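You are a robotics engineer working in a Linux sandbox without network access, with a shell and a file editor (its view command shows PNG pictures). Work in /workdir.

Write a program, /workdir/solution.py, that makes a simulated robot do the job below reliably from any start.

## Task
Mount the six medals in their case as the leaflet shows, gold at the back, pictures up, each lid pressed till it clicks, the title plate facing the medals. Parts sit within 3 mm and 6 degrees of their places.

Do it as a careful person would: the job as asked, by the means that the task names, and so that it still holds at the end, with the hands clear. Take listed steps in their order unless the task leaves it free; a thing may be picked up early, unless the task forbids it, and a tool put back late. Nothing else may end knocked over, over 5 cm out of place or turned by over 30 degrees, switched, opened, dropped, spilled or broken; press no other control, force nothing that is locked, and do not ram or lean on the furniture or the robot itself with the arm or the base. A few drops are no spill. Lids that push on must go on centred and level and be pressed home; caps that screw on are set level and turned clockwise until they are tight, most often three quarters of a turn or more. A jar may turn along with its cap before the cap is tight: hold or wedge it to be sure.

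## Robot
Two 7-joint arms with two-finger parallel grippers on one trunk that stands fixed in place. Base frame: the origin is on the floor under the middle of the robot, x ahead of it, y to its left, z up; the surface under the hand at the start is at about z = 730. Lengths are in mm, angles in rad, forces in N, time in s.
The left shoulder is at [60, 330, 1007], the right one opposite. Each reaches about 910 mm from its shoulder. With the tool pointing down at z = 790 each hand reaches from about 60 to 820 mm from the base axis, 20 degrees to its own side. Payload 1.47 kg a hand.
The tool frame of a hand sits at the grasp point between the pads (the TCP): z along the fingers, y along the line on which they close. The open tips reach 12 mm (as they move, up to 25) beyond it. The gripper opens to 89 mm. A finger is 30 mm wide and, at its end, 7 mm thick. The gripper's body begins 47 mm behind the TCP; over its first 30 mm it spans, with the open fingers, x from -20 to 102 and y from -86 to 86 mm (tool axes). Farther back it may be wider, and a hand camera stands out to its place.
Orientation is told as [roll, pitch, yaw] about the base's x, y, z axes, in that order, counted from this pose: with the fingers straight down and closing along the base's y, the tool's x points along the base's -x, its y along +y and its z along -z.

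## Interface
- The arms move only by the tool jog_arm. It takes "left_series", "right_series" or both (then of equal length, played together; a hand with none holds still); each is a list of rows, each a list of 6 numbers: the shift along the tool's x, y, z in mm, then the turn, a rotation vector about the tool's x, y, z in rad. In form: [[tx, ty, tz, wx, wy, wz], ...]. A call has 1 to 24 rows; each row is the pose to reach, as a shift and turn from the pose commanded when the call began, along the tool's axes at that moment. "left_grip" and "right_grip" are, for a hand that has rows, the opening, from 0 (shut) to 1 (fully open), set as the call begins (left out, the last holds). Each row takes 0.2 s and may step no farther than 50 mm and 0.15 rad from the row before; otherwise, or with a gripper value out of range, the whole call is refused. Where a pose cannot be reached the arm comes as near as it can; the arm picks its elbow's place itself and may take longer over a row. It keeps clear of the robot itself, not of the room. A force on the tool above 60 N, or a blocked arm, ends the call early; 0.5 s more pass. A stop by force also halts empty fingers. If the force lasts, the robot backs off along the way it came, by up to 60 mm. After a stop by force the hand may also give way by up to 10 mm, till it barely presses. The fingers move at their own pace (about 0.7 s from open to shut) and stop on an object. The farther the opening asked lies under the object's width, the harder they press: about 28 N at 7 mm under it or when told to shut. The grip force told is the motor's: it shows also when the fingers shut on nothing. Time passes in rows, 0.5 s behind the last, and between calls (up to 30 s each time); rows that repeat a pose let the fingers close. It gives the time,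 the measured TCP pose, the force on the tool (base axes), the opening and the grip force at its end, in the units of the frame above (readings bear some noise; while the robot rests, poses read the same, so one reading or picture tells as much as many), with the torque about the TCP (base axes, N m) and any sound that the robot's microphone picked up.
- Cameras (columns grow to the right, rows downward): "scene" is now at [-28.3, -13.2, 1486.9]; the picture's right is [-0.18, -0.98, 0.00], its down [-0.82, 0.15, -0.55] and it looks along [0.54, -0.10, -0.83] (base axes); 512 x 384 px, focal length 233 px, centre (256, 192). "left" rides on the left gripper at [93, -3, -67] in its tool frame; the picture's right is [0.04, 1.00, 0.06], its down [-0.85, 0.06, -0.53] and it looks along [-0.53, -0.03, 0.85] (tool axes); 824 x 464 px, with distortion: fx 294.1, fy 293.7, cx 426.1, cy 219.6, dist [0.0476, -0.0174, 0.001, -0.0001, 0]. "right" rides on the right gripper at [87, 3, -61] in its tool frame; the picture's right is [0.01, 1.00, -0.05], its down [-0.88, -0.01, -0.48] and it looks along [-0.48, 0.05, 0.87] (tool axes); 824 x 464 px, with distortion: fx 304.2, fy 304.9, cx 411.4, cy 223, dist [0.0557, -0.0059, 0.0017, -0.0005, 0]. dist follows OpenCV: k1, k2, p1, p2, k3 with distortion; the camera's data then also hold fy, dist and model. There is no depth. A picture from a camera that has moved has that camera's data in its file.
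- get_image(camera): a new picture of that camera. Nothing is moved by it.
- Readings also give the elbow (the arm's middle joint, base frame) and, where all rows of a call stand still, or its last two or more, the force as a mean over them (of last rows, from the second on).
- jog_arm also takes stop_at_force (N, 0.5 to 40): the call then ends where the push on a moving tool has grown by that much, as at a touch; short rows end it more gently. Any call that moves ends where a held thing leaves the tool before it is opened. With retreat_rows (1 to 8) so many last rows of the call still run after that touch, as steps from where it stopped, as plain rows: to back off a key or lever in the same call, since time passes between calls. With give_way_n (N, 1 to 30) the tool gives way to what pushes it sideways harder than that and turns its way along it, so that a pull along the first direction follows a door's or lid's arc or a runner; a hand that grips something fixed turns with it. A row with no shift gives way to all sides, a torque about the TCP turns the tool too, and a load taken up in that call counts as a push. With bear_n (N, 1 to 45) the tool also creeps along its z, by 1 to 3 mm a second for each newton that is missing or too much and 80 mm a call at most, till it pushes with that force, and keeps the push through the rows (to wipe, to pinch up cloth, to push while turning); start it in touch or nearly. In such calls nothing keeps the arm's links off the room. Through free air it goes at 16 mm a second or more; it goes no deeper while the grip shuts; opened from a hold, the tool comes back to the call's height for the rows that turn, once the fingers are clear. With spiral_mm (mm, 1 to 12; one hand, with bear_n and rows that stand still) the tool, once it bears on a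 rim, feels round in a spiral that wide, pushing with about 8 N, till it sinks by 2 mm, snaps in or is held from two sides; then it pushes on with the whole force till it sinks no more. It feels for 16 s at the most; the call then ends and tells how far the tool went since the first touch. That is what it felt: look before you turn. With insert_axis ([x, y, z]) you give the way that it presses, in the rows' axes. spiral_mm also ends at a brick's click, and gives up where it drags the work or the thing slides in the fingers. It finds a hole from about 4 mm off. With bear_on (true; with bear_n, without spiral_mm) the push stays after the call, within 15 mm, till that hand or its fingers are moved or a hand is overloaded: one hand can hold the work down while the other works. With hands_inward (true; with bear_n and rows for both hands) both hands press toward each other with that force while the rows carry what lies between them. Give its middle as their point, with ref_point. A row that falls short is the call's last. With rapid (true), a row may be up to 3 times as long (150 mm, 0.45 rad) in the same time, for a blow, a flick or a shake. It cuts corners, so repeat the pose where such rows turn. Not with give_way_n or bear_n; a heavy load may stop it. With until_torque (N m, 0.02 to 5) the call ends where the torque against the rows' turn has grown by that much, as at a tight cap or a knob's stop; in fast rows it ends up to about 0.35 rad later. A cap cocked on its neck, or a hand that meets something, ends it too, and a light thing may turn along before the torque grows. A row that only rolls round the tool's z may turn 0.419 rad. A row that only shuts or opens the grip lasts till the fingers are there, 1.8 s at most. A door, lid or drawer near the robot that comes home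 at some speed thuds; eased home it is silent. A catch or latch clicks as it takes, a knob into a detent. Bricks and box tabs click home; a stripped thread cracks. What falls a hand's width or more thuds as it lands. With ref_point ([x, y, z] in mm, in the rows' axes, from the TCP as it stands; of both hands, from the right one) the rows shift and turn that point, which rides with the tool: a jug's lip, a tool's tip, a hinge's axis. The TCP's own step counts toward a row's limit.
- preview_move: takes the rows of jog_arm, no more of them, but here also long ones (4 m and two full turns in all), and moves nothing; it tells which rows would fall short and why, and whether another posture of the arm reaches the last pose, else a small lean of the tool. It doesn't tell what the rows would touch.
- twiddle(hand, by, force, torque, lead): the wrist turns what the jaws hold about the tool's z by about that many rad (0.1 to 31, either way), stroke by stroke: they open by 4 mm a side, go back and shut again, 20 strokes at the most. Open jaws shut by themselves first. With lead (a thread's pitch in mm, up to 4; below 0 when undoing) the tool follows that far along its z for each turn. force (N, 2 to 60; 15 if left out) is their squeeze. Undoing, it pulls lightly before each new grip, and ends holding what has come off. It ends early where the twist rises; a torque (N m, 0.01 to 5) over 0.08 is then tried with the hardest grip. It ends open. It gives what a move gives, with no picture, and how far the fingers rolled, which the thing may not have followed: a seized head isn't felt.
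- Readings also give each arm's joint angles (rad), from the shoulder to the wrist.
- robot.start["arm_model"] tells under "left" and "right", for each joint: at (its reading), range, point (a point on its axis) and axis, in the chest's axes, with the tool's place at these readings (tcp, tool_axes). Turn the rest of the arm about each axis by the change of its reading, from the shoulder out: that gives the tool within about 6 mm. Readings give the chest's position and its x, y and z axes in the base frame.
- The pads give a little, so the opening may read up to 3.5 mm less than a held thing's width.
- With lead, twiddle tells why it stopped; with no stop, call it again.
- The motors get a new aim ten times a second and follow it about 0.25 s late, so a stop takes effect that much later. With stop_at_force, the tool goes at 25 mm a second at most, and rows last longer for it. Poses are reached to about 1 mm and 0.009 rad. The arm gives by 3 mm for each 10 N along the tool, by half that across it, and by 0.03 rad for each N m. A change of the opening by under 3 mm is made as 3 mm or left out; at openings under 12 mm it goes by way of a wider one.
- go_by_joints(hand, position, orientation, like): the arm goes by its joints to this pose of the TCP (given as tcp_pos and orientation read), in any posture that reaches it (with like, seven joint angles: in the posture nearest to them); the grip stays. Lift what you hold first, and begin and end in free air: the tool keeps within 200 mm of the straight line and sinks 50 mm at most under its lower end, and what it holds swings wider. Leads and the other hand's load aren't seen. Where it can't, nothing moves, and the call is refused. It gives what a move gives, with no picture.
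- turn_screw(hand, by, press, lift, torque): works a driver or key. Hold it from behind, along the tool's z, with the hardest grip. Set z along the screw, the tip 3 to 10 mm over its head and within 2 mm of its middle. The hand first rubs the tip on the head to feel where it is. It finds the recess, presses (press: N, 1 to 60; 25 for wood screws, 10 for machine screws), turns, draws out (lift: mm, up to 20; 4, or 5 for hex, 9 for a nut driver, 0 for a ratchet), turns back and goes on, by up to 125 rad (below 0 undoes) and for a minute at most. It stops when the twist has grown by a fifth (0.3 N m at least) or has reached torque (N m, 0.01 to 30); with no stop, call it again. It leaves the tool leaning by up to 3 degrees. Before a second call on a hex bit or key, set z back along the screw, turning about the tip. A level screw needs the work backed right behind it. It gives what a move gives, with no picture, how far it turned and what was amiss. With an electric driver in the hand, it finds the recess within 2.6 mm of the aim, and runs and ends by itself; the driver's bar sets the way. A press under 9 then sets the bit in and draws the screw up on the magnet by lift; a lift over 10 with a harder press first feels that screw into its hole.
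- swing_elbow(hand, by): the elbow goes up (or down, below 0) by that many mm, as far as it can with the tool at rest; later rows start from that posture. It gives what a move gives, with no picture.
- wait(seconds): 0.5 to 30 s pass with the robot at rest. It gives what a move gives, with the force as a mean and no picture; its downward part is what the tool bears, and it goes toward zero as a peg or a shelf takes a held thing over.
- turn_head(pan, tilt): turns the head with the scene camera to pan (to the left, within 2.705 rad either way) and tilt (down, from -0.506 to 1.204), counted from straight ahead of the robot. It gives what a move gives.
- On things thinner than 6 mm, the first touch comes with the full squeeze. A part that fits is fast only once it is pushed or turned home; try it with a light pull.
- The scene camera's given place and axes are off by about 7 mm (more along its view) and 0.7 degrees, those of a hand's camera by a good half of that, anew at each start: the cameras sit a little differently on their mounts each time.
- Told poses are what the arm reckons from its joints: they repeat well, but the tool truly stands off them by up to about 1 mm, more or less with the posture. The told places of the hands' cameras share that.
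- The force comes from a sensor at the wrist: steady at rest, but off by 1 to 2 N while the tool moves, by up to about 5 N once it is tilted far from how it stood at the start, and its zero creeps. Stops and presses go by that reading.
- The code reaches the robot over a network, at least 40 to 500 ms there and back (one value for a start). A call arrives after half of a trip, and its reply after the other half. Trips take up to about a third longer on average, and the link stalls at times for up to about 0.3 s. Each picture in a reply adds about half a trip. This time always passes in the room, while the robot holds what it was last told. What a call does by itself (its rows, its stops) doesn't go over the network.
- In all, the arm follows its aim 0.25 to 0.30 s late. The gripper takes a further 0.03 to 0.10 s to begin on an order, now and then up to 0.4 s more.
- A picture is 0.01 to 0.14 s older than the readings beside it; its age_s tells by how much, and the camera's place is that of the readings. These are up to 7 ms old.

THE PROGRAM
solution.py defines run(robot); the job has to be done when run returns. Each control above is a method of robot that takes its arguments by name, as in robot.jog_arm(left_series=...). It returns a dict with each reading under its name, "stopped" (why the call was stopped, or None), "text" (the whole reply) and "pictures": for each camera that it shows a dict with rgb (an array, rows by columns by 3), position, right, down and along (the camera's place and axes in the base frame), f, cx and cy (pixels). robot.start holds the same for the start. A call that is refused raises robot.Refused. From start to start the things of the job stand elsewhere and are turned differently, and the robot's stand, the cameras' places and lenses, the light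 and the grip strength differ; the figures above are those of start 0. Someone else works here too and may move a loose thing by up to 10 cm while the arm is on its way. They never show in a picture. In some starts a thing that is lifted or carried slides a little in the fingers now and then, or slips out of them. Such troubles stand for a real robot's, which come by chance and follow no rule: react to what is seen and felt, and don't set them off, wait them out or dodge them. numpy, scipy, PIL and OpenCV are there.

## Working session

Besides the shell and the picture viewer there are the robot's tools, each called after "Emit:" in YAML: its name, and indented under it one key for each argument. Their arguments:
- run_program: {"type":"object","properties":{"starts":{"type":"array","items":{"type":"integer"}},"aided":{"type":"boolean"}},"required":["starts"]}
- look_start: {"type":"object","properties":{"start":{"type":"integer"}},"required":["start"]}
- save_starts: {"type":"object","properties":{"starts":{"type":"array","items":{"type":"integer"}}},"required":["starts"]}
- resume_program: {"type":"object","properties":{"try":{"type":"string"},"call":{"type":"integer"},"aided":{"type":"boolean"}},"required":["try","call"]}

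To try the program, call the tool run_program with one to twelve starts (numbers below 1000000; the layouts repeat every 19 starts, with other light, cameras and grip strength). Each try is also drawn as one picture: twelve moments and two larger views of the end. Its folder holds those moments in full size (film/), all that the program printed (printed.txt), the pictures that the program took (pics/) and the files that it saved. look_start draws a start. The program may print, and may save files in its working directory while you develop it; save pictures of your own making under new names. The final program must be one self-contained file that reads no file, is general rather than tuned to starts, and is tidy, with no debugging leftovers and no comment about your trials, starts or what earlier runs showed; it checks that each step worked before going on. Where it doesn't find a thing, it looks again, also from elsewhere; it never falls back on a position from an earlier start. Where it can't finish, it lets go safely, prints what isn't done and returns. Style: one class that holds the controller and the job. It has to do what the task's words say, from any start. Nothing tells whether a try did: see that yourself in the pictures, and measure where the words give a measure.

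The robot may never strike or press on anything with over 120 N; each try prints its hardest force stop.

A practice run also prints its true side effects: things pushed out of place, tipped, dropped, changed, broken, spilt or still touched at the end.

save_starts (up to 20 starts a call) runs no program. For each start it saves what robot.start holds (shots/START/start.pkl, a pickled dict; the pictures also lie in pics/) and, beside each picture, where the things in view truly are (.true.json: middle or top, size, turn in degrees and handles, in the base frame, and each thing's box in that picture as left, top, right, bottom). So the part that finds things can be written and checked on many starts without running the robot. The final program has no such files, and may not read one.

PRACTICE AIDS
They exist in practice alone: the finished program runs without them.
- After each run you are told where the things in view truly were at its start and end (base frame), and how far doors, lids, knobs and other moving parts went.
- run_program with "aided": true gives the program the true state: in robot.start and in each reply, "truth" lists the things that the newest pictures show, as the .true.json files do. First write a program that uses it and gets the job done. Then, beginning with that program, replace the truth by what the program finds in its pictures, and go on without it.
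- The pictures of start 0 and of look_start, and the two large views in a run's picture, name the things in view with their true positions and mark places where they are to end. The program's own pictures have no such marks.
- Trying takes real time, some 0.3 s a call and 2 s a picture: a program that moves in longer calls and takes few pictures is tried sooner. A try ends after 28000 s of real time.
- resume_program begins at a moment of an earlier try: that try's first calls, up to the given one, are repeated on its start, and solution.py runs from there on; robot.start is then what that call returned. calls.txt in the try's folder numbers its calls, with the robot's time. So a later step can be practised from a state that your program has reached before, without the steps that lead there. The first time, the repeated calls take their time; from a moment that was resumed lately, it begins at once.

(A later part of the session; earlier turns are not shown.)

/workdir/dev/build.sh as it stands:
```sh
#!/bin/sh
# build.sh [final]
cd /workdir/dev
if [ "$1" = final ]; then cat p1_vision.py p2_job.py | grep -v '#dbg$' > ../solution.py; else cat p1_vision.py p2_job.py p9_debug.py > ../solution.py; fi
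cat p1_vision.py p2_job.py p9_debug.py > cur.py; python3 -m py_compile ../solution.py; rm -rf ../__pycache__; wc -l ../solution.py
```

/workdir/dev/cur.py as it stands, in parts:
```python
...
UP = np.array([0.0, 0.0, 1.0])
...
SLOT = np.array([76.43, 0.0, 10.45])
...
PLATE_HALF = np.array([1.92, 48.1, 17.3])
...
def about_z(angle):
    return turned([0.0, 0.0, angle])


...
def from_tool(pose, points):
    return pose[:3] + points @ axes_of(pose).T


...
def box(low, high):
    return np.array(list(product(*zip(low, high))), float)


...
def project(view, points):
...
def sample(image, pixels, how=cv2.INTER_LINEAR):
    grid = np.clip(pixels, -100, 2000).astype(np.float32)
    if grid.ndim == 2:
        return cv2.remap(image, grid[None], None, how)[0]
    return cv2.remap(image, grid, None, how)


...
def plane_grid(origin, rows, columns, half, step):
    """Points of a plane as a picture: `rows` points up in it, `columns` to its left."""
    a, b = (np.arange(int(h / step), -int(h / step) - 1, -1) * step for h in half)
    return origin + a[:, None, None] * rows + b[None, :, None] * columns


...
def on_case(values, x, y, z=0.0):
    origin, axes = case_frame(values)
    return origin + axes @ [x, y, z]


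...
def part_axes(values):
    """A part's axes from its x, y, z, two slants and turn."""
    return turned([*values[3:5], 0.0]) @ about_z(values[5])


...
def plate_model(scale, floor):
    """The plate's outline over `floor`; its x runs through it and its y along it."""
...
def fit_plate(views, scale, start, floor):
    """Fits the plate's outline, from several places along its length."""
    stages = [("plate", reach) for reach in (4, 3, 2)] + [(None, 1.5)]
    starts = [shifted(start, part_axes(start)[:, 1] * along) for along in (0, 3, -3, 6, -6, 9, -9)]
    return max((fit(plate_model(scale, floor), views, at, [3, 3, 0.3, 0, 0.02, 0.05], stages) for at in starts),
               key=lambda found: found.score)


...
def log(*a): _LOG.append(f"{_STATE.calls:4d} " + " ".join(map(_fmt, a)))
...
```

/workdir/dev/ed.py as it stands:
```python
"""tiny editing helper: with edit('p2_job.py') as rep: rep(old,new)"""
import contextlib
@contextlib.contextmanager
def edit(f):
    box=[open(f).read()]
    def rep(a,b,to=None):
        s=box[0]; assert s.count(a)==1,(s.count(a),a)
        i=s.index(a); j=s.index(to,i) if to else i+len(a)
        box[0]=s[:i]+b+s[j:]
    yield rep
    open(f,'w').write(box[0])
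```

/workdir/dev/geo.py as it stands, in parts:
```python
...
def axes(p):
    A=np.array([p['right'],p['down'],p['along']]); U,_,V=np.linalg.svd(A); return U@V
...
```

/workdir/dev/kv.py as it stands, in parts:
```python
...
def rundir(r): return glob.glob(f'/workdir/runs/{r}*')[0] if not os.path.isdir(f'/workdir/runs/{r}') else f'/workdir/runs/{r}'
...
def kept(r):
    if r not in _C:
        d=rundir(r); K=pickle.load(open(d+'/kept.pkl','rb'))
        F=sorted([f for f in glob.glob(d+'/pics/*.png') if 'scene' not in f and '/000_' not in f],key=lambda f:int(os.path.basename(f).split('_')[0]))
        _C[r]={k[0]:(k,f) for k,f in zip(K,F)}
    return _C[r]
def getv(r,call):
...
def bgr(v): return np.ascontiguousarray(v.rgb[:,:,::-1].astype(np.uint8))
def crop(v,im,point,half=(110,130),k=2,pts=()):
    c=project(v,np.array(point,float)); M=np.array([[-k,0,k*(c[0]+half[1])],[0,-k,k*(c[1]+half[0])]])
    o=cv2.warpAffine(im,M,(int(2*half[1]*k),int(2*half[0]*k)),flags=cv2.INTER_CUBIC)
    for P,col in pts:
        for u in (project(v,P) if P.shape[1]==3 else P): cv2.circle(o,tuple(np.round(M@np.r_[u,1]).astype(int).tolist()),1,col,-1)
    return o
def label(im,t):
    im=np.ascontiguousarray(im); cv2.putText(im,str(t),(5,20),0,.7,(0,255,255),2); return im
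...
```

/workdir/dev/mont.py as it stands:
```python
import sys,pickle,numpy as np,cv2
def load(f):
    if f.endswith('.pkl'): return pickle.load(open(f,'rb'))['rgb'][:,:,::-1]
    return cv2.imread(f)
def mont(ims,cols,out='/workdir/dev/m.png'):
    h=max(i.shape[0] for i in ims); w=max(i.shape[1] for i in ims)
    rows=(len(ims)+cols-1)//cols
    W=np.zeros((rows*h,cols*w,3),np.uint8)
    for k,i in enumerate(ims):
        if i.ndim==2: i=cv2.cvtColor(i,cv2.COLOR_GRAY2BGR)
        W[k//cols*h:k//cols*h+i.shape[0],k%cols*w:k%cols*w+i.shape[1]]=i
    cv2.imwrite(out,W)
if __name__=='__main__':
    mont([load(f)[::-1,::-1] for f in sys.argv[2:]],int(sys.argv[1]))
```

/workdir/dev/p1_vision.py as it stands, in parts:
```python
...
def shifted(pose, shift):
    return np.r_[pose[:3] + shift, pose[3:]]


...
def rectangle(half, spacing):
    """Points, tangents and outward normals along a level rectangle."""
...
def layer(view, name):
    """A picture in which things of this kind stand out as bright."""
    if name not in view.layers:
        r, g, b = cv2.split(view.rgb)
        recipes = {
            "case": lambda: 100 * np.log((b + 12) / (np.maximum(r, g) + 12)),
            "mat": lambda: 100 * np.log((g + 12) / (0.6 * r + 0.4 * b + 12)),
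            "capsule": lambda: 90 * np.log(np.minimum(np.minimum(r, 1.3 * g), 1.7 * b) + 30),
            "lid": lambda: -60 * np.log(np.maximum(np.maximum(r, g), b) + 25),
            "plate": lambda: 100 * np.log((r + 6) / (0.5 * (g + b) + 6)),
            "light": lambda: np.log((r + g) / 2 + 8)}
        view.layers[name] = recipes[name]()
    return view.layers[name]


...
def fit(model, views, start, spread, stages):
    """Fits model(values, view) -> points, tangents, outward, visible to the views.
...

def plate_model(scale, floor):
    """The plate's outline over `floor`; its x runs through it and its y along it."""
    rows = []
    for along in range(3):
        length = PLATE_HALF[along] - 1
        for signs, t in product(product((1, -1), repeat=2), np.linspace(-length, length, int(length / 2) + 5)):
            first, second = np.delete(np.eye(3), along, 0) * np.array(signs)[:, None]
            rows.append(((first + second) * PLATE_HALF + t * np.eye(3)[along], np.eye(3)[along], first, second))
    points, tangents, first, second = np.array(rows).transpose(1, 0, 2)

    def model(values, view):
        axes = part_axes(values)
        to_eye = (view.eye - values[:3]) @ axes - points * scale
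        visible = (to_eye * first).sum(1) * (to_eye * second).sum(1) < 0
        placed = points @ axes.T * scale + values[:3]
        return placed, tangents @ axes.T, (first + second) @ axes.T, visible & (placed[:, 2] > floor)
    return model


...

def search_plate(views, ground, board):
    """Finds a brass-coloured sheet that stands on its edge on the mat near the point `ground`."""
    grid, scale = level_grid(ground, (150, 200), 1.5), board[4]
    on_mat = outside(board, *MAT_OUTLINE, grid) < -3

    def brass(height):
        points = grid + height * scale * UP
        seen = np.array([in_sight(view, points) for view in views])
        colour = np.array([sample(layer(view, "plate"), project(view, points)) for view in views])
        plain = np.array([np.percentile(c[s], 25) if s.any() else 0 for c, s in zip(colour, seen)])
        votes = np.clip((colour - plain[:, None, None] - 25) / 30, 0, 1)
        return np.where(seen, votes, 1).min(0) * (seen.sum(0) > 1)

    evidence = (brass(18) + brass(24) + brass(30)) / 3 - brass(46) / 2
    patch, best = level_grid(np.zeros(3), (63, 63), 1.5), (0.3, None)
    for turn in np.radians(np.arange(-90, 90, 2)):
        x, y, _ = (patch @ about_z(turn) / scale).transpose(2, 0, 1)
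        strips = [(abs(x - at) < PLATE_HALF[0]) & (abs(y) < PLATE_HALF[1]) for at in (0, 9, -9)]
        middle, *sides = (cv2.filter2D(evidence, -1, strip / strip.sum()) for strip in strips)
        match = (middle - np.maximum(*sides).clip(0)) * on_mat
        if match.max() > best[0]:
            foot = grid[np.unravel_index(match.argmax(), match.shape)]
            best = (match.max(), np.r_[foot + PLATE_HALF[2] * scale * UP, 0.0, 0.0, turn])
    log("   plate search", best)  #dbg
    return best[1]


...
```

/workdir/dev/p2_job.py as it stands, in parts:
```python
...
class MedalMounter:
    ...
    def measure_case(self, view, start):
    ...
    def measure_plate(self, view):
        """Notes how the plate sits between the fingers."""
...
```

```bash
cd /workdir/dev && for s in 104 43 63 16 40 51; do echo; echo == $s; grep -E " pick |felt|  case|swing|TROUBLE|parked" ../runs/011_start$s/log.txt | awk '{ if ($2=="pick") printf "| %s %s ", $1,substr($3,1,1); else if ($2=="felt") printf "f%s ", $3; else if ($2=="case") printf "c%s/%s ", $5,$10; else if ($2=="parked") printf "P%s%s ", substr($3,1,1),substr($4,2,4); else printf "%s ", substr($2,1,4) }' | cut -c1-1100; done; python3 - <<'E'
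from kv import *
ims=[]
for c in (635,643):
    v,j,h=getv('011_start104',c); ims.append(label(bgr(v)[::-1,::-1],c))
mont(ims,2)
E
```

```text
== 104
Pl-2.0 Pr-2.0 Pl-2.0 Pr-2.0 Pl-2.0 | 85 r f-0.70 c0.15/0.88 | 104 r f-0.07 c0.16/0.86 Pr-2.0 | 127 l f0.25 Pl-2.0 | 146 r f-1.33 c-0.72/0.88 Pr-2.0 | 167 l f-0.24 c0.77/0.88 | 188 l f-0.87 Pl-2.0 | 207 r f-0.79 c0.83/0.83 Pr-2.0 | 228 l f-0.74 c-0.18/0.82 | 248 l f-0.60 c0.20/0.93 <swi | 269 l f-0.88 c0.12/0.93 | 289 l f-0.83 Pl-2.0 | 309 r c-0.11/0.80 | 328 r f-1.46 c-0.29/0.86 | 349 r f-1.03 c0.41/0.87 | 369 r f-1.12 c-0.76/0.88 | 389 r f0.61 c0.27/0.81 | 416 r f0.16 c-0.04/0.90 | 443 r f-0.85 TROU TROU Pr-2.0 c0.68/0.89 | 465 r f-1.51 c-0.72/0.86 | 494 r f0.65 | 511 r f-0.02 c0.65/0.88 Pr-2.0 | 540 l TROU Pl-2.0 c0.31/0.74 | 556 l f-1.19 c-0.69/0.89 <swi | 584 l f-0.51 c-0.03/0.83 Pl-2.0 Pr-2.0 Pl-2.0 TROU Pr-2.0 c0.22/0.61 Pr-2.0 Pl-2.0 TROU Pr-2.0 c-0.06/0.75 Pr-2.0 Pl-2.0 TROU Pr-2.0 c0.73/0.84 Pr-2.0 Pl-2.0 TROU Pr-2.0 c-0.71/0.67 | 742 p Pr-2.0 <swi | 767 p TROU Pl-2.0 c0.93/0.62 Pl-2.0 Pr-2.0 Pl-2.0 Pr-2.0 <swi | 815 p TROU Pl-2.0 

== 43
Pl-2.0 Pr-2.0 Pl-2.0 Pr-2.0 Pl-2.0 | 85 r f-0.07 c0.09/0.90 Pr-2.0 | 106 l f-0.03 c0.29/0.91 | 125 l f0.06 c-0.13/0.89 | 144 l f0.24 c0.08/0.85 | 163 l f-0.15 c0.23/0.89 | 182 l f-0.26 TROU TROU Pl-2.0 c0.55/0.87 | 204 l f-1.01 c-0.62/0.85 Pl-2.0 | 225 r f-0.08 c0.09/0.88 | 245 r f-0.04 c-0.34/0.82 | 264 r f0.17 c0.30/0.86 Pr-2.0 | 285 l f-0.53 c-0.27/0.91 | 305 l f0.05 c-0.11/0.88 | 325 l f0.30 c0.46/0.95 | 345 l f-0.26 c-0.34/0.91 Pl-2.0 | 375 r f-0.23 c-0.08/0.87 | 402 r f-0.13 c-0.07/0.91 | 430 r f0.02 c-0.05/0.89 | 456 r f0.01 c-0.11/0.90 | 483 r f0.03 TROU TROU Pr-2.0 c0.16/0.86 | 505 r f-0.11 c-0.15/0.90 Pr-2.0 | 539 p c0.69/0.95 c0.16/0.93 c0.11/0.95 c-0.11/0.95 c0.03/0.94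 c0.04/0.94 c-0.11/0.94 c0.03/0.94 c-0.07/0.96 c0.08/0.93 c0.07/0.95 c-0.22/0.94 c-0.06/0.96 c0.19/0.96 c0.07/0.95 TROU Pl-2.0 c-0.64/0.79 | 630 p c-0.58/0.95 c0.09/0.95 Pl-2.0 

== 63
Pl-2.0 Pr-2.0 Pl-2.0 | 69 r f0.20 c0.26/0.88 Pr-2.0 TROU Pl-2.0 c0.20/0.83 | 103 l f-0.74 c-0.19/0.89 | 122 l f-0.07 TROU TROU Pl-2.0 c0.07/0.89 | 144 l f-0.09 c0.33/0.91 | 163 l f-0.94 c-0.13/0.89 | 182 l f-0.39 c-0.14/0.88 | 204 l <swi | 223 l f-0.05 c-0.16/0.88 Pl-2.0 | 244 r f-0.52 c-0.06/0.89 | 270 r f-0.31 c-0.27/0.93 | 289 r f-0.22 c0.08/0.87 Pr-2.0 | 311 l f-0.34 c0.17/0.94 | 330 l f-0.74 c-0.28/0.93 | 349 l f-0.01 c0.36/0.95 | 369 l f-0.67 c-0.06/0.91 Pl-2.0 | 398 r f-0.14 c0.05/0.88 <swi | 426 r f0.00 c-0.37/0.92 | 453 r f0.18 c0.57/0.84 | 479 r f-0.16 c-0.42/0.87 | 506 r f0.17 c0.17/0.87 Pr-2.0 | 540 p c-1.50/0.97 c-0.15/0.97 Pl-2.0 

== 16
Pl-2.0 Pr-2.0 Pl-2.0 TROU Pr-2.0 c0.17/0.91 | 82 r f-0.21 c-0.08/0.90 | 101 r f0.00 c-0.04/0.93 Pr-2.0 | 122 l f0.28 c0.52/0.89 Pl-2.0 | 143 r f-0.33 c-0.10/0.93 Pr-2.0 | 164 l f-0.54 c0.13/0.87 <swi | 186 l Pl-2.0 | 203 r f0.27 c0.05/0.87 | 222 r f0.14 c-0.28/0.85 Pr-2.0 Pl-2.0 | 246 r f0.49 c0.35/0.87 Pr-2.0 | 268 l f-0.46 c-0.21/0.91 | 287 l f-0.27 Pl-2.0 | 306 r f0.03 c-0.15/0.94 | 325 r f0.37 c-0.12/0.92 | 346 r f0.19 c0.12/0.91 | 366 r f0.18 c-0.08/0.89 | 392 r f0.19 c0.11/0.87 | 419 r f0.09 c0.25/0.88 | 446 r f-0.29 c-0.25/0.93 Pr-2.1 | 475 l f-0.38 c-0.42/0.95 | 501 l f0.17 c0.36/0.96 Pl-2.0 | 535 p c0.19/0.94 c-0.03/0.92 Pr-2.0 

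== 40
Pl-2.0 Pr-2.0 Pl-2.0 Pr-2.0 | 71 l f0.33 c0.24/0.86 | 90 l f-0.09 c-0.16/0.87 | 109 l f0.07 c0.21/0.90 | 128 l f3.90 TROU Pl-2.0 c-0.23/0.80 Pl-2.0 | 148 r f0.13 c0.06/0.88 | 167 r f-0.03 c0.30/0.91 Pr-2.0 | 190 l f-0.92 c0.07/0.87 | 209 l f0.30 c0.09/0.94 | 228 l f-0.05 c-0.21/0.86 | 247 l f0.32 c-0.01/0.90 Pl-2.0 | 270 r f-0.23 c-0.15/0.94 | 291 r f-0.17 c-0.11/0.93 | 311 r f-0.03 c0.31/0.93 | 330 r f-0.31 c-0.39/0.91 | 354 r f0.26 c0.17/0.91 | 378 r f-0.17 c-0.27/0.93 | 402 r f0.26 c0.12/0.88 Pr-2.0 TROU Pl-2.0 c0.09/0.78 | 441 l f0.04 c0.10/0.86 | 465 l f0.13 c-0.13/0.87 | 494 p c0.10/0.92 Pl-2.0 

== 51
Pl-2.0 Pr-2.0 Pl-2.0 | 69 r f0.13 c0.18/0.85 | 88 r f0.05 c0.05/0.89 | 107 r f0.01 c-0.13/0.84 Pr-2.0 | 130 l f0.41 Pl-2.0 | 149 r f-0.01 c0.11/0.87 Pr-2.0 | 170 l f0.34 c0.60/0.86 | 191 l | 208 l f-0.39 c-0.06/0.86 Pl-2.0 | 229 r f-0.27 c-0.08/0.83 | 248 r f-0.07 c-0.05/0.87 Pr-2.0 | 269 l f-0.26 Pl-2.0 | 289 r f-0.06 c0.05/0.75 | 308 r f0.03 c0.16/0.90 | 327 r f0.02 c-0.25/0.82 Pr-2.0 | 348 l f-0.18 c-0.19/0.86 | 367 l f-0.15 c0.06/0.81 <swi | 392 l f-0.50 c-0.29/0.88 | 416 l f0.07 c0.32/0.90 Pl-2.0 TROU Pr-2.0 c0.18/0.60 | 455 r f-0.07 c-0.10/0.87 | 479 r f0.13 c-0.02/0.80 | 503 r f0.21 c0.04/0.88 | 533 p c-0.11/0.91 Pr-2.0 
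```

View /workdir/dev/m.png

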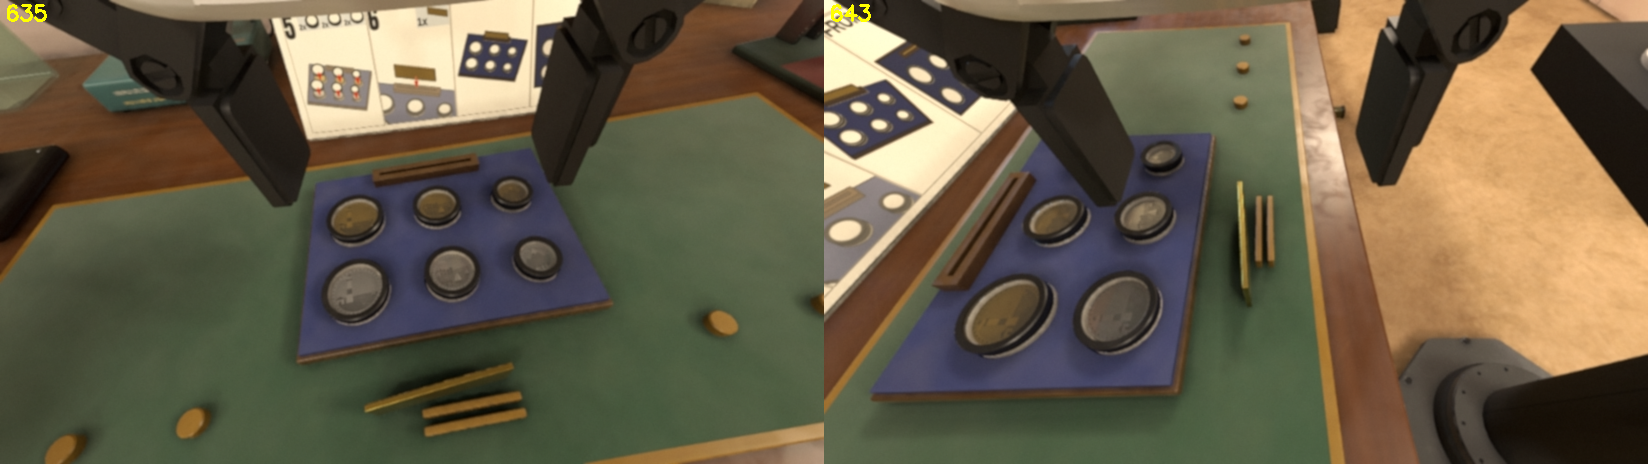

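```bash
cd /workdir/dev && grep -E "calibrated|sighting|plate" ../runs/011_start104/log.txt | awk '$1<90' | cut -c1-200; grep -h calibrated ../runs/011_*/log.txt | awk '{print $3,$12,$14,$17}' | paste - - | tr '\n' ';'; cat > t31.py <<'E'
from kv import *
import sys
r=sys.argv[1]; ims=[]; T=np.array(eval(sys.argv[2]),float); T[5]=np.radians(T[5]-90)
K=sorted(kept(r))
for c in map(int,sys.argv[3:]):
    i=K.index(c); V=[getv(r,k)[0] for k in K[i-2:i+1]]; j=getv(r,c)[1]
    T[2]=j.mat+PLATE_HALF[2]*j.scale
    f=fit_plate(V,j.scale,T,j.mat+12); print(c,f.values,f.score)
    for v,e in zip(V,f.edges):
        P,_,_,vis=plate_model(j.scale,j.mat+12)(f.values,v)
        ims.append(label(crop(v,bgr(v),T[:3],(75,95),2.7,[(P[vis],(0,0,255)),(e.pixels[e.good],(255,255,0))]),c))
mont(ims,3)
E
python3 t31.py 011_start104 "[564,-34,765,0,0,101]" 612 643
```

```text
   1       TRUE title plate [564.0, -34.0, 765.0] 101.00 0
   8   sighting [696.78 -34.60 762.92 0.112 1.000 0.000 0.002] 0.84
  10   sighting [698.04 -34.27 762.58 0.113 1.000 0.002 0.001] 0.95
  12   sighting [695.26 -33.25 761.24 0.113 1.004 0.002 0.001] 0.94
  14   sighting [692.67 -33.97 760.47 0.113 1.010 0.002 0.000] 0.89
  16   sighting [691.70 -36.92 759.84 0.112 1.011 0.001 0.002] 0.91
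  18   sighting [693.48 -34.29 759.58 0.112 1.010 0.001 0.000] 0.95
  22   sighting [698.03 -34.32 760.32 0.112 1.010 0.002 -0.000] 0.94
  22 calibrated left [-2.58 -0.87 -5.15 -0.000 0.000 -0.002] [695.28 -37.03 764.51 0.114 1.009 0.001 0.000] 0.11 head [-10.28 -2.97 -4.51 -0.014]
  34   sighting [695.94 -37.90 769.86 0.112 1.000 -0.010 -0.014] 0.84
  36   sighting [694.57 -36.35 768.32 0.115 1.000 -0.006 -0.013] 0.95
  38   sighting [694.72 -35.74 770.73 0.114 0.991 -0.011 -0.011] 0.97
  40   sighting [696.28 -37.13 767.60 0.114 1.010 -0.011 -0.005] 0.93
  42   sighting [695.56 -36.60 768.60 0.115 1.002 -0.007 -0.000] 0.94
  44   sighting [695.50 -36.73 767.94 0.114 1.002 -0.014 -0.008] 0.96
  48   sighting [695.07 -36.29 767.64 0.115 1.001 -0.006 -0.015] 0.85
  48 calibrated right [-1.49 1.52 0.27 0.009 0.007 -0.000] [695.59 -36.57 768.14 0.119 1.003 -0.003 -0.008] 0.33 head [-0.31 -0.46 -3.63 -0.004]
  62    plate search (0.53 [563.59 -32.18 768.14 0.000 0.000 0.209])
  62 plate [563.53 -33.88 768.09 0.000 0.001 0.213] 0.50
  70    plate search (0.36 [550.68 -36.96 768.14 0.000 0.000 -0.070])
  70 plate [549.79 -33.27 768.18 0.000 -0.000 -0.092] 0.50
  78    plate search (0.42 [571.15 -66.53 768.14 0.000 0.000 0.035])
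  78 plate [572.07 -73.26 768.15 0.000 -0.001 0.058] 0.33
left 764.51 1.009 0.11	right 768.14 1.003 0.33;left 754.10 0.957 0.13	right 754.07 0.953 0.12;left 758.80 1.005 0.11	right 759.04 1.004 0.13;left 754.77 0.959 0.15	right 754.80 0.958 0.13;left 749.13 0.966 0.11	right 747.90 0.968 0.12;left 750.63 0.975 0.11	right 750.95 0.973 0.10;left 761.62 0.999 0.19	right 760.76 0.998 0.16;left 753.49 0.961 0.12	right 753.23 0.963 0.18;left 753.77 0.978 0.12	right 754.05 0.976 0.13;left 767.08 0.994 0.09	right 766.79 0.993 0.12;left 756.38 0.969 0.12	right 756.06 0.970 0.10;left 767.09 0.962 0.13	right 766.69 0.962 0.10;612 [563.328 -36.268 768.607   0.     -0.002   0.185] 0.4386826624715887
643 [564.691 -33.835 768.866   0.     -0.001   0.207] 0.4589577025217401
```

View /workdir/dev/m.png

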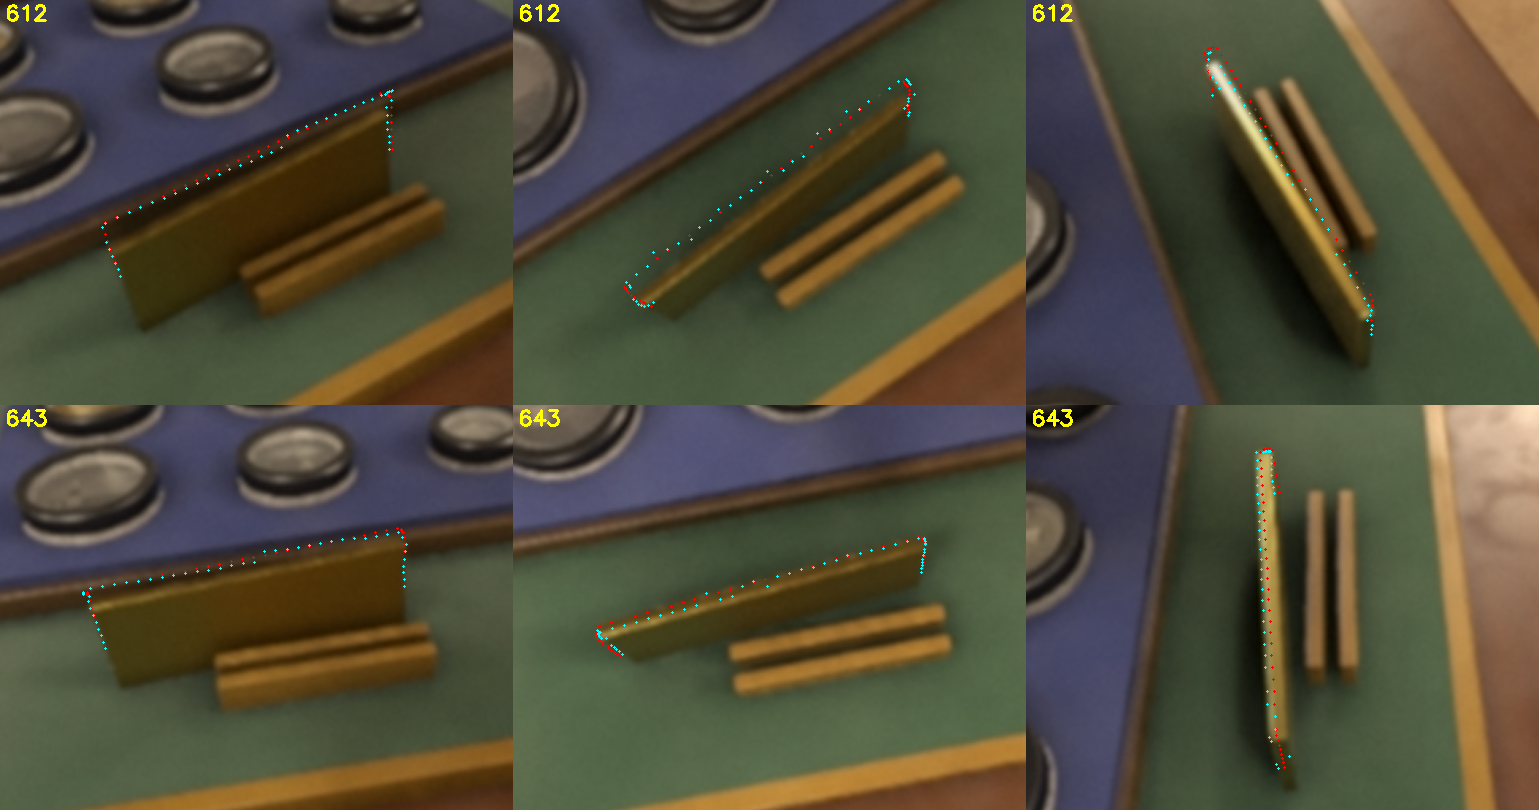

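```bash
cd /workdir/dev && grep -E "plate" ../runs/011_start43/log.txt | awk '$1>530' | grep -v "plate end" | cut -c1-150 | awk '{ if ($2=="TRUE") printf "T%s%s%s%s/%s ", $5,$6,$7,$8,$9; else if ($2=="landed") printf "L%s %s%s%s\n", $6,$13,$14,$15; else print }' | cut -c1-200; for s in 39 41 63 45 48 52 16 56 40 51; do echo -n "$s: "; grep -E "pick plate|held plate|landed plate|pushed plate|plate seated|lettering" ../runs/011_start$s/log.txt | awk '{ if ($2=="pick") printf "pick p%s %s %s %s ", $9,$18,$19,$20; else if ($2=="held") printf "held %s %s %s ", $4,$5,$6; else if ($2=="landed"||$2=="pushed") printf "L%s ",$6; else if ($2=="lettering") printf "%s %s ",$3,$4; else printf "seat %s %s %s %s",$4,$5,$6,$7 }'; echo; done
cat > t32.py <<'E'
from kv import *
ims=[]
for r in sorted(glob.glob('../runs/011_*'))+sorted(glob.glob('../runs/010_*')):
    r=os.path.basename(r); C=[int(l.split()[0]) for l in open(rundir(r)+'/log.txt') if 'pick plate' in l]
    for c in C[:2 if '104' in r else 1]:
        v,j,h=getv(r,c); A=part_axes(j.plate); al=A[:,1]*np.sign((v.eye-j.plate[:3])@A[:,1])
        g=plane_grid(j.plate[:3]+UP*PLATE_HALF[2]*j.scale,-al,np.cross(UP,-al),(62,12),.2)
        ims.append(label(sample(bgr(v),project(v,g)),r[9:]))
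mont(ims,12)
E
python3 t32.py
```

```text
 531    plate search (0.31 [454.89 -23.15 750.81 0.000 0.000 -0.070])
 531 plate [453.40 -21.79 750.74 0.000 0.001 -0.034] 0.82
 539 pick plate left [453.40 -21.79 774.73 1.537 0.000 0.000] [655.86 -30.87 801.80 4.668 0.000 0.000] 0.00 [-1.62 -0.55 0.00]
T[453.0,-21.0,770.0]88.00/0 T[495.0,-24.0,789.0]-93.00/0 T[657.0,-30.0,786.0]-92.00/0  545   held plate [2.20 0.20 0.00]
T[657.0,-33.0,778.0]-92.00/0 L-4.65 [-0.07,-0.04,0.01]
T[656.0,-32.0,789.0]-92.00/0 L-3.49 [0.03,-0.04,0.0]
L-4.18 [-0.05,0.0,-0.01]
T[657.0,-30.0,769.0]-92.00/0 L4.81 [0.04,-0.04,-0.01]
 560   pushed plate [-0.14 -0.01 4.81 -0.001 0.002 0.000] [0.1, 0.0, -0.2]
T[657.0,-30.0,779.0]-92.00/0 L-4.56 [-0.1,-0.01,-0.01]
T[656.0,-35.0,788.0]-92.00/0 L-4.21 [-0.09,-0.01,0.0]
L-4.42 [-0.07,-0.04,0.01]
L-4.49 [-0.06,-0.02,-0.01]
L-2.96 [0.01,-0.02,0.0]
L-4.08 [-0.05,-0.01,0.0]
L-3.91 [-0.05,-0.01,0.0]
L-2.72 [0.05,-0.02,-0.01]
L-4.38 [-0.03,-0.01,-0.02]
L-3.19 [-0.02,-0.01,0.0]
L-4.13 [-0.08,-0.01,0.01]
 606 TROUBLE the title plate did not go into its slot 
T[452.0,-21.0,790.0]88.00/0  624    plate search (0.52 [453.40 -21.79 751.04 0.000 0.000 -0.035])
 624 plate [451.50 -21.59 751.12 0.000 -0.003 -0.032] 0.81
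 630 pick plate left [451.50 -21.59 775.11 1.539 0.000 0.000] [656.22 -30.55 802.04 4.669 0.000 0.000] 0.00 [0.27 -0.81 0.00]
T[496.0,-24.0,792.0]-92.00/0  636   held plate [-0.10 -0.10 0.00]
L-1.45 [-0.05,0.04,0.01]
L7.55 [0.1,0.01,0.01]
 643   pushed plate [0.42 0.15 7.75 -0.003 -0.003 -0.004] [-0.2, -0.1, -0.2]
 649   plate seated? [-0.60 -0.07 0.00] 0.13
39: [13.26 0.86] pick p0.000 [-0.60 -0.11 0.00] held [1.10 -0.10 0.00] L1.29 L9.76 L9.76 seat [0.03 0.70 0.00] 0.15
41: [11.32 1.49] pick p0.000 [-0.46 -0.45 0.00] held [0.20 0.30 -0.00] L8.41 L8.61 seat [-0.21 -0.19 0.00] 0.11
63: [12.77 1.41] pick p-0.150 [-0.76 -0.74 0.00] held [1.38 0.20 -0.21] L0.98 L8.33 L8.33 seat [-0.10 0.10 0.00] 0.15
45: [11.42 0.37] pick p0.000 [0.32 0.17 0.00] held [0.10 -0.10 -0.00] L1.25 L8.47 L8.67 seat [-1.70 0.04 0.00] 0.10
48: [15.10 2.88] pick p-0.150 [0.25 -0.19 0.00] held [0.00 -0.20 0.00] L8.55 L8.55 seat [0.10 -0.40 0.00] 0.08
52: [14.41 1.40] pick p-0.300 [0.47 -0.18 0.00] held [0.86 0.00 -0.27] L1.53 L9.11 L9.21 seat [-0.40 -0.05 0.00] 0.10
16: [10.58 1.21] pick p-0.150 [1.22 0.67 0.00] held [0.00 0.10 0.00] L1.83 L7.81 L8.81 seat [0.91 0.26 0.00] 0.11
56: [12.97 0.93] pick p0.000 [-0.30 0.50 0.00] held [-0.60 -0.00 -0.00] L9.12 L9.12 seat [-0.00 -0.20 0.00] 0.07
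40: [18.08 1.19] pick p0.000 [-0.74 -0.76 0.00] held [-0.50 0.40 -0.00] L9.08 L9.18 seat [-0.08 -0.21 0.00] 0.09
51: [15.57 3.05] pick p0.000 [0.01 -0.51 0.00] held [-0.20 -0.10 0.00] L9.11 L9.11 seat [0.20 -0.01 0.00] 0.09
```

View /workdir/dev/m.png

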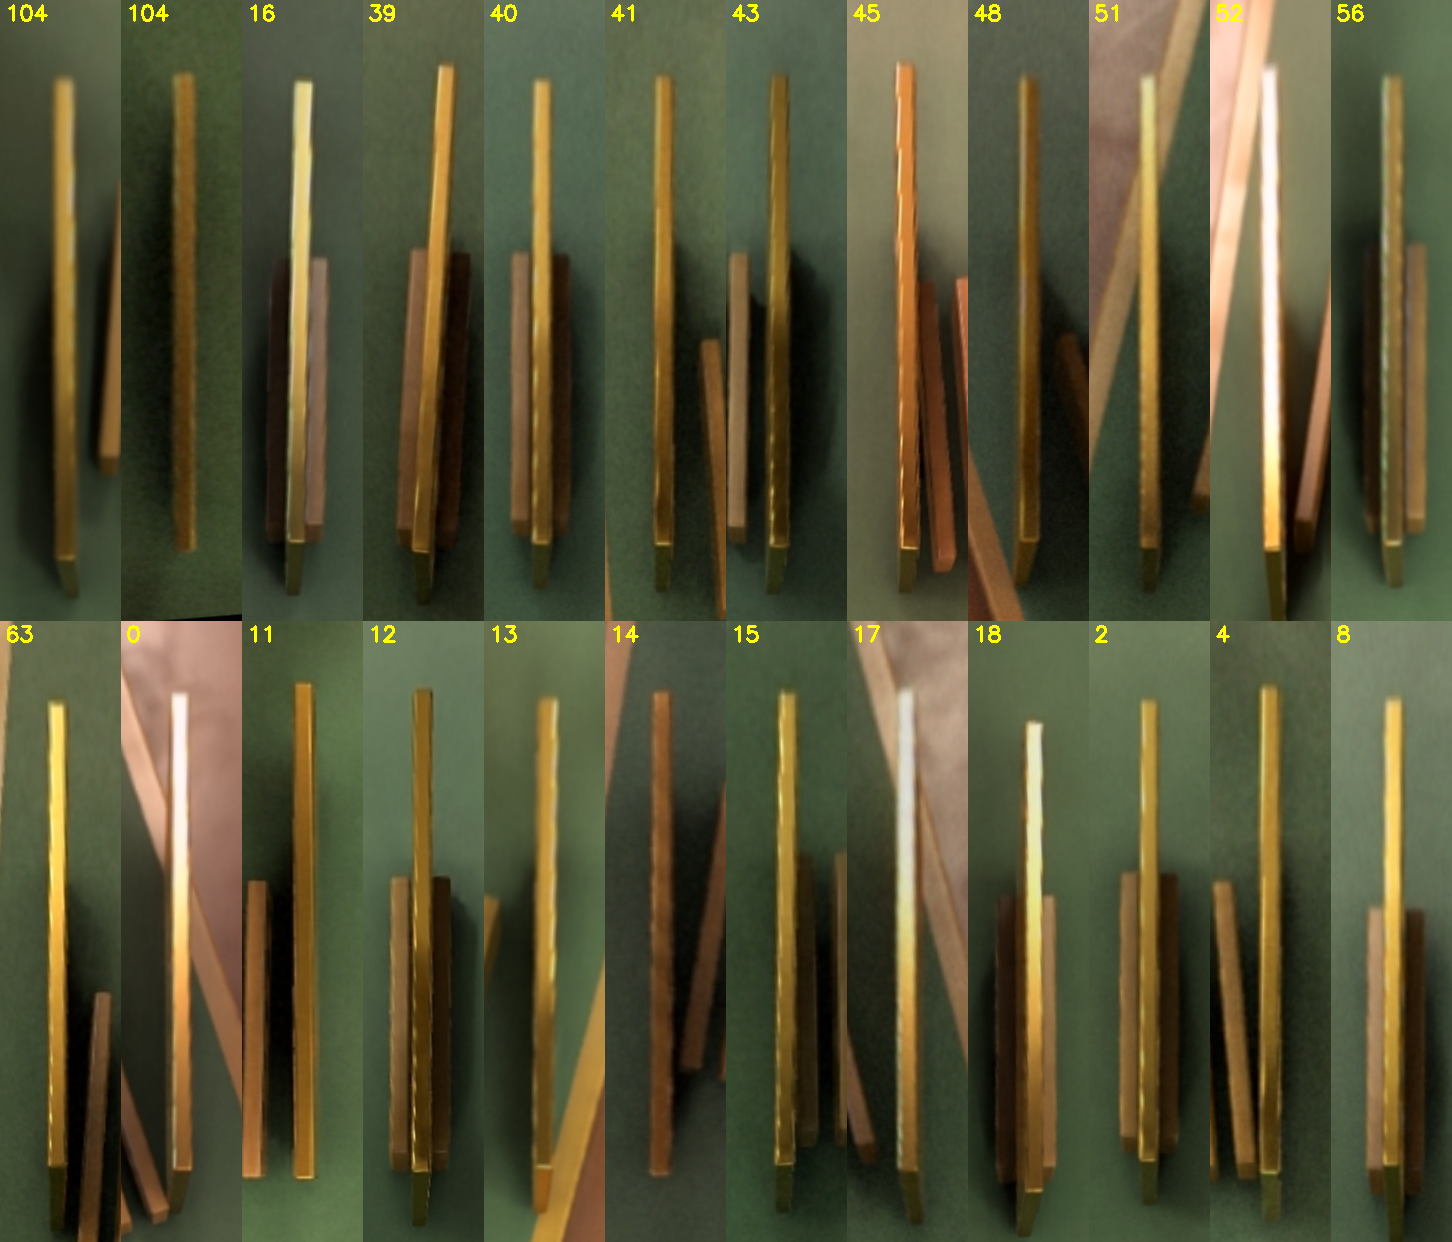

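```bash
cd /workdir/dev && for s in 39 41 63 45 48 52 16 56 40 51 43; do echo -n "$s: "; grep -E "pick plate|held plate|landed plate" ../runs/011_start$s/log.txt | tail -4 | awk '{ if ($2=="pick") printf "%s end yaw %s ", $4,$14; else if ($2=="held") printf "held %s ", $4; else if ($2=="landed") printf "L%s %s %s T%s%s ",$4,$5,$6,$13,$14 }'; echo; done
cat > t33.py <<'E'
from kv import *
ims=[]
for s in (39,41,63,45,48,52,16,56,40,51,43):
    r=f'011_start{s}'
    for c in [int(l.split()[0]) for l in open(rundir(r)+'/log.txt') if 'held plate' in l]:
        v,j,h=getv(r,c); j.measure_plate(v); j.measure_case(v,j.case); H=j.held
        corners=box(-PLATE_HALF*j.scale,PLATE_HALF*j.scale)@H.axes.T+H.centre
        near=corners[np.argsort(-corners@ (H.axes[:,1]*np.sign(H.axes[0,1])))[:4]]
        P=from_tool(v.pose,near); sg=np.sign((v.eye-j.case[:3])@about_z(j.case[3])[:,1])
        S=np.array([on_case(j.case,SLOT[0]+a,sg*b,SLOT[2]) for a,b in ((2.2,48.75),(-2.2,48.75),(7.5,55.5),(-7.5,55.5))])
        ims.append(label(crop(v,bgr(v),(P.mean(0)+S[0])/2,(60,32),4,[(P,(0,0,255)),(S,(0,255,0))]),s))
mont(ims,6)
E
python3 t33.py
```

```text
39: left end yaw 4.675 held [1.10 L[-0.19 -0.30 1.29 T[0.06,0.02, L[-0.48 0.36 9.76 T[0.14,0.05, 
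41: left end yaw 4.681 held [0.20 L[-0.14 0.30 8.41 T[0.04,-0.01, 
63: left end yaw 4.707 held [1.38 L[-0.09 -0.43 0.98 T[-0.03,0.08, L[0.10 -0.13 8.33 T[-0.02,0.06, 
45: left end yaw 4.686 held [0.10 L[-0.29 -0.55 1.25 T[-0.02,0.0, L[-0.38 0.11 8.47 T[-0.1,0.0, 
48: left end yaw 4.711 held [0.00 L[-0.35 -0.45 8.55 T[-0.05,-0.02, 
52: left end yaw 4.821 held [0.86 L[-0.30 -0.31 1.53 T[0.09,-0.03, L[-0.02 0.50 9.11 T[0.0,-0.07, 
16: right end yaw -4.753 held [0.00 L[-0.12 -0.22 1.83 T[-0.05,-0.22, L[-0.37 0.14 7.81 T[-0.08,-0.23, 
56: right end yaw -4.713 held [-0.60 L[-0.44 0.23 9.12 T[0.02,-0.12, 
40: left end yaw 4.788 held [-0.50 L[-0.32 0.65 9.08 T[-0.02,0.08, 
51: right end yaw -1.603 held [-0.20 L[-0.31 0.17 9.11 T[-0.04,-0.03, 
43: left end yaw 4.669 held [-0.10 L[-0.60 0.55 -1.45 T[-0.05,0.04, L[0.42 0.05 7.55 T[0.1,0.01, 
```

View /workdir/dev/m.png

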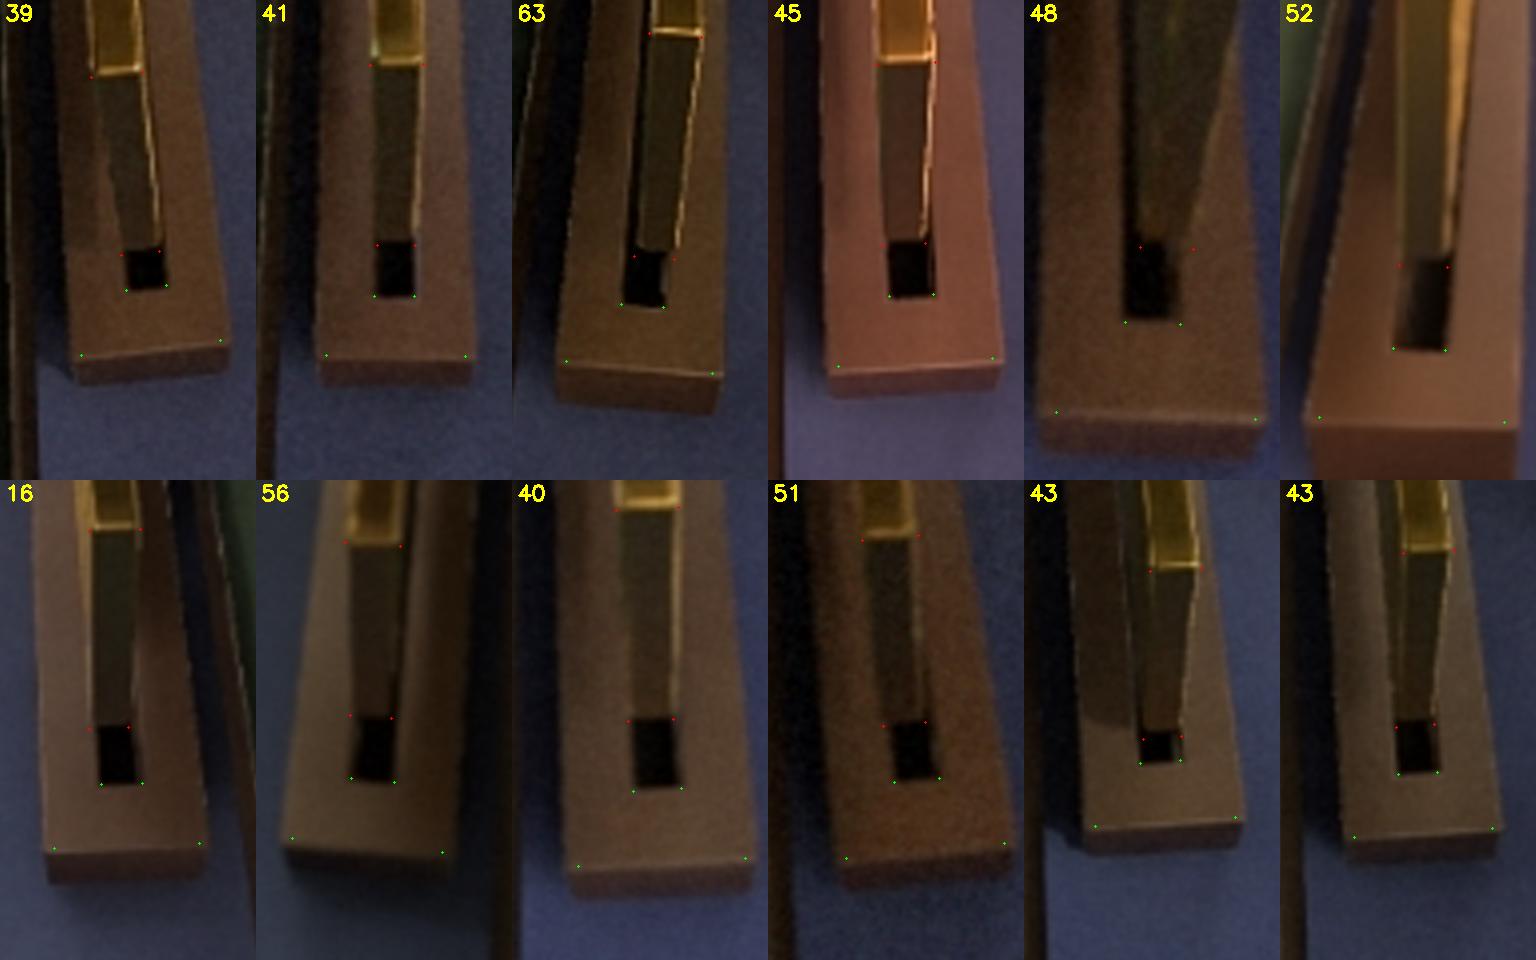

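```bash
cd /workdir/dev
python3 - <<'E'
from ed import edit
with edit('p1_vision.py') as rep:
    rep('def plate_model(', '''def fit_plate(view, rough, scale):
    """Fits the standing plate to its top edge, which the view has to show from one end."""
    points, tangents, outward = rectangle(PLATE_HALF[:2], 6.0)

    def model(values, _):
        axes = part_axes(values).T
        return values[:3] + (points + PLATE_HALF[2] * UP) * scale @ axes, tangents @ axes, outward @ axes, True

    stages = [("edge", reach) for reach in (10, 6, 3, 2)]
    starts = [shifted(rough, part_axes(rough) @ shift) for shift in product((0, 3, -3, 6, -6), (0, 6, -6), (0, 4, -4))]
    return max((fit(model, [view], start, [5, 5, 3, 0, 0, 0.1], stages) for start in starts),
               key=lambda found: found.score)


''', 'def search_plate(')
    rep('''            "light": lambda''','''            "edge": lambda: 100 * np.log((r + 10) / np.sqrt(b + 30)),
            "light": lambda''')
E
./build.sh; cat > t34.py <<'E'
from kv import *
from multiprocessing import Pool
import time
def one(r):
    r=os.path.basename(r); C=[int(l.split()[0]) for l in open(rundir(r)+'/log.txt') if 'pick plate' in l]; out=[]
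    rng=np.random.default_rng(1)
    for c in C[:2 if '104' in r else 1]:
        v,j,h=getv(r,c); A=part_axes(j.plate); R=[]; t=time.time()
        for k in range(6):
            d=rng.uniform(-1,1,4)*[4,7,4,.06]*(k>0); st=j.plate+np.r_[A@d[:3],0,0,d[3]]
            f=fit_plate(v,st,j.scale); e=f.values-j.plate; R.append([*(e[:3]@A),e[5]*57.3,f.score])
        R=np.array(R); out.append(f'{r[9:]:>4} {np.median(R,0).round(2)} range {np.ptp(R,axis=0).round(2)} {(time.time()-t)/6:.1f}')
    return '\n'.join(out)
print('\n'.join(filter(None,Pool(2).map(one,sorted(glob.glob('../runs/011_*'))+sorted(glob.glob('../runs/010_*'))))))
E
OMP_NUM_THREADS=1 python3 t34.py
```

```text
1608 ../solution.py
 104 [-1.17  6.09  3.66  0.12  0.68] range [0.53 8.49 7.3  0.53 0.05] 0.1
 104 [ 0.7  -1.36  2.05  0.24  0.68] range [0.85 2.84 8.13 0.56 0.02] 0.1
  16 [ 0.73  1.23  1.01 -1.12  0.95] range [0.   0.05 0.1  0.02 0.  ] 0.1
  39 [ 2.16 -7.63  6.59 -2.77  0.87] range [0.2  6.64 5.2  0.34 0.04] 0.1
  40 [-0.46 -1.36  1.17  0.13  0.93] range [0.   0.08 0.15 0.01 0.  ] 0.1
  41 [-0.35 -1.09  1.09  0.04  0.9 ] range [0.   0.12 0.21 0.03 0.  ] 0.1
  43 [-1.32 -1.25  1.12  0.38  0.69] range [0.04 0.14 0.22 0.11 0.  ] 0.1
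  45 [-0.2  -0.45  1.33  0.42  0.85] range [0.   0.14 0.29 0.05 0.01] 0.1
  48 [-0.26 -5.51  4.23  0.09  0.76] range [0.38 9.47 7.05 0.37 0.01] 0.1
  51 [  0.02 -10.14   8.59   0.06   0.81] range [ 0.19 10.72  9.04  0.38  0.1 ] 0.1
  52 [ 0.06 -1.44  1.08  0.47  0.66] range [0.07 0.67 0.81 0.03 0.01] 0.1
  56 [-0.2   5.66  4.86 -0.14  0.81] range [0.25 9.55 8.21 0.17 0.11] 0.1
  63 [-0.58 -1.43  0.79  0.04  0.93] range [0.01 0.08 0.13 0.03 0.  ] 0.1
   0 [-0.04 -0.54  0.39  0.29  0.78] range [0.1  0.13 0.26 0.2  0.01] 0.1
  11 [ 0.3  -0.21  0.84  0.04  0.86] range [0.01 0.03 0.1  0.02 0.  ] 0.1
  12 [ 0.19  0.28  0.28 -0.27  0.91] range [0.   0.08 0.15 0.01 0.  ] 0.1
  13 [-0.19 -8.39  6.93 -0.75  0.79] range [0.17 7.61 6.23 0.17 0.08] 0.1
  14 [ 0.96  1.08  1.9  -0.25  0.79] range [0.01 0.03 0.1  0.01 0.  ] 0.1
  15 [ 0.13  0.54  1.36 -0.41  0.94] range [0.01 0.06 0.16 0.02 0.  ] 0.1
  17 [-0.28 -0.91  1.09  0.7   0.77] range [0.01 0.12 0.22 0.02 0.  ] 0.1
  18 [ 0.93 -6.22  1.29  0.11  0.76] range [ 0.8  11.86  9.65  0.04  0.01] 0.1
   2 [0.06 0.35 0.49 0.1  0.89] range [0.   0.05 0.1  0.02 0.  ] 0.1
   4 [-0.04  1.16  1.8   0.16  0.78] range [ 0.07 11.41  8.77  0.16  0.06] 0.1
   8 [-0.48  1.7   1.21  0.18  0.86] range [0.   0.09 0.11 0.02 0.  ] 0.1
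```

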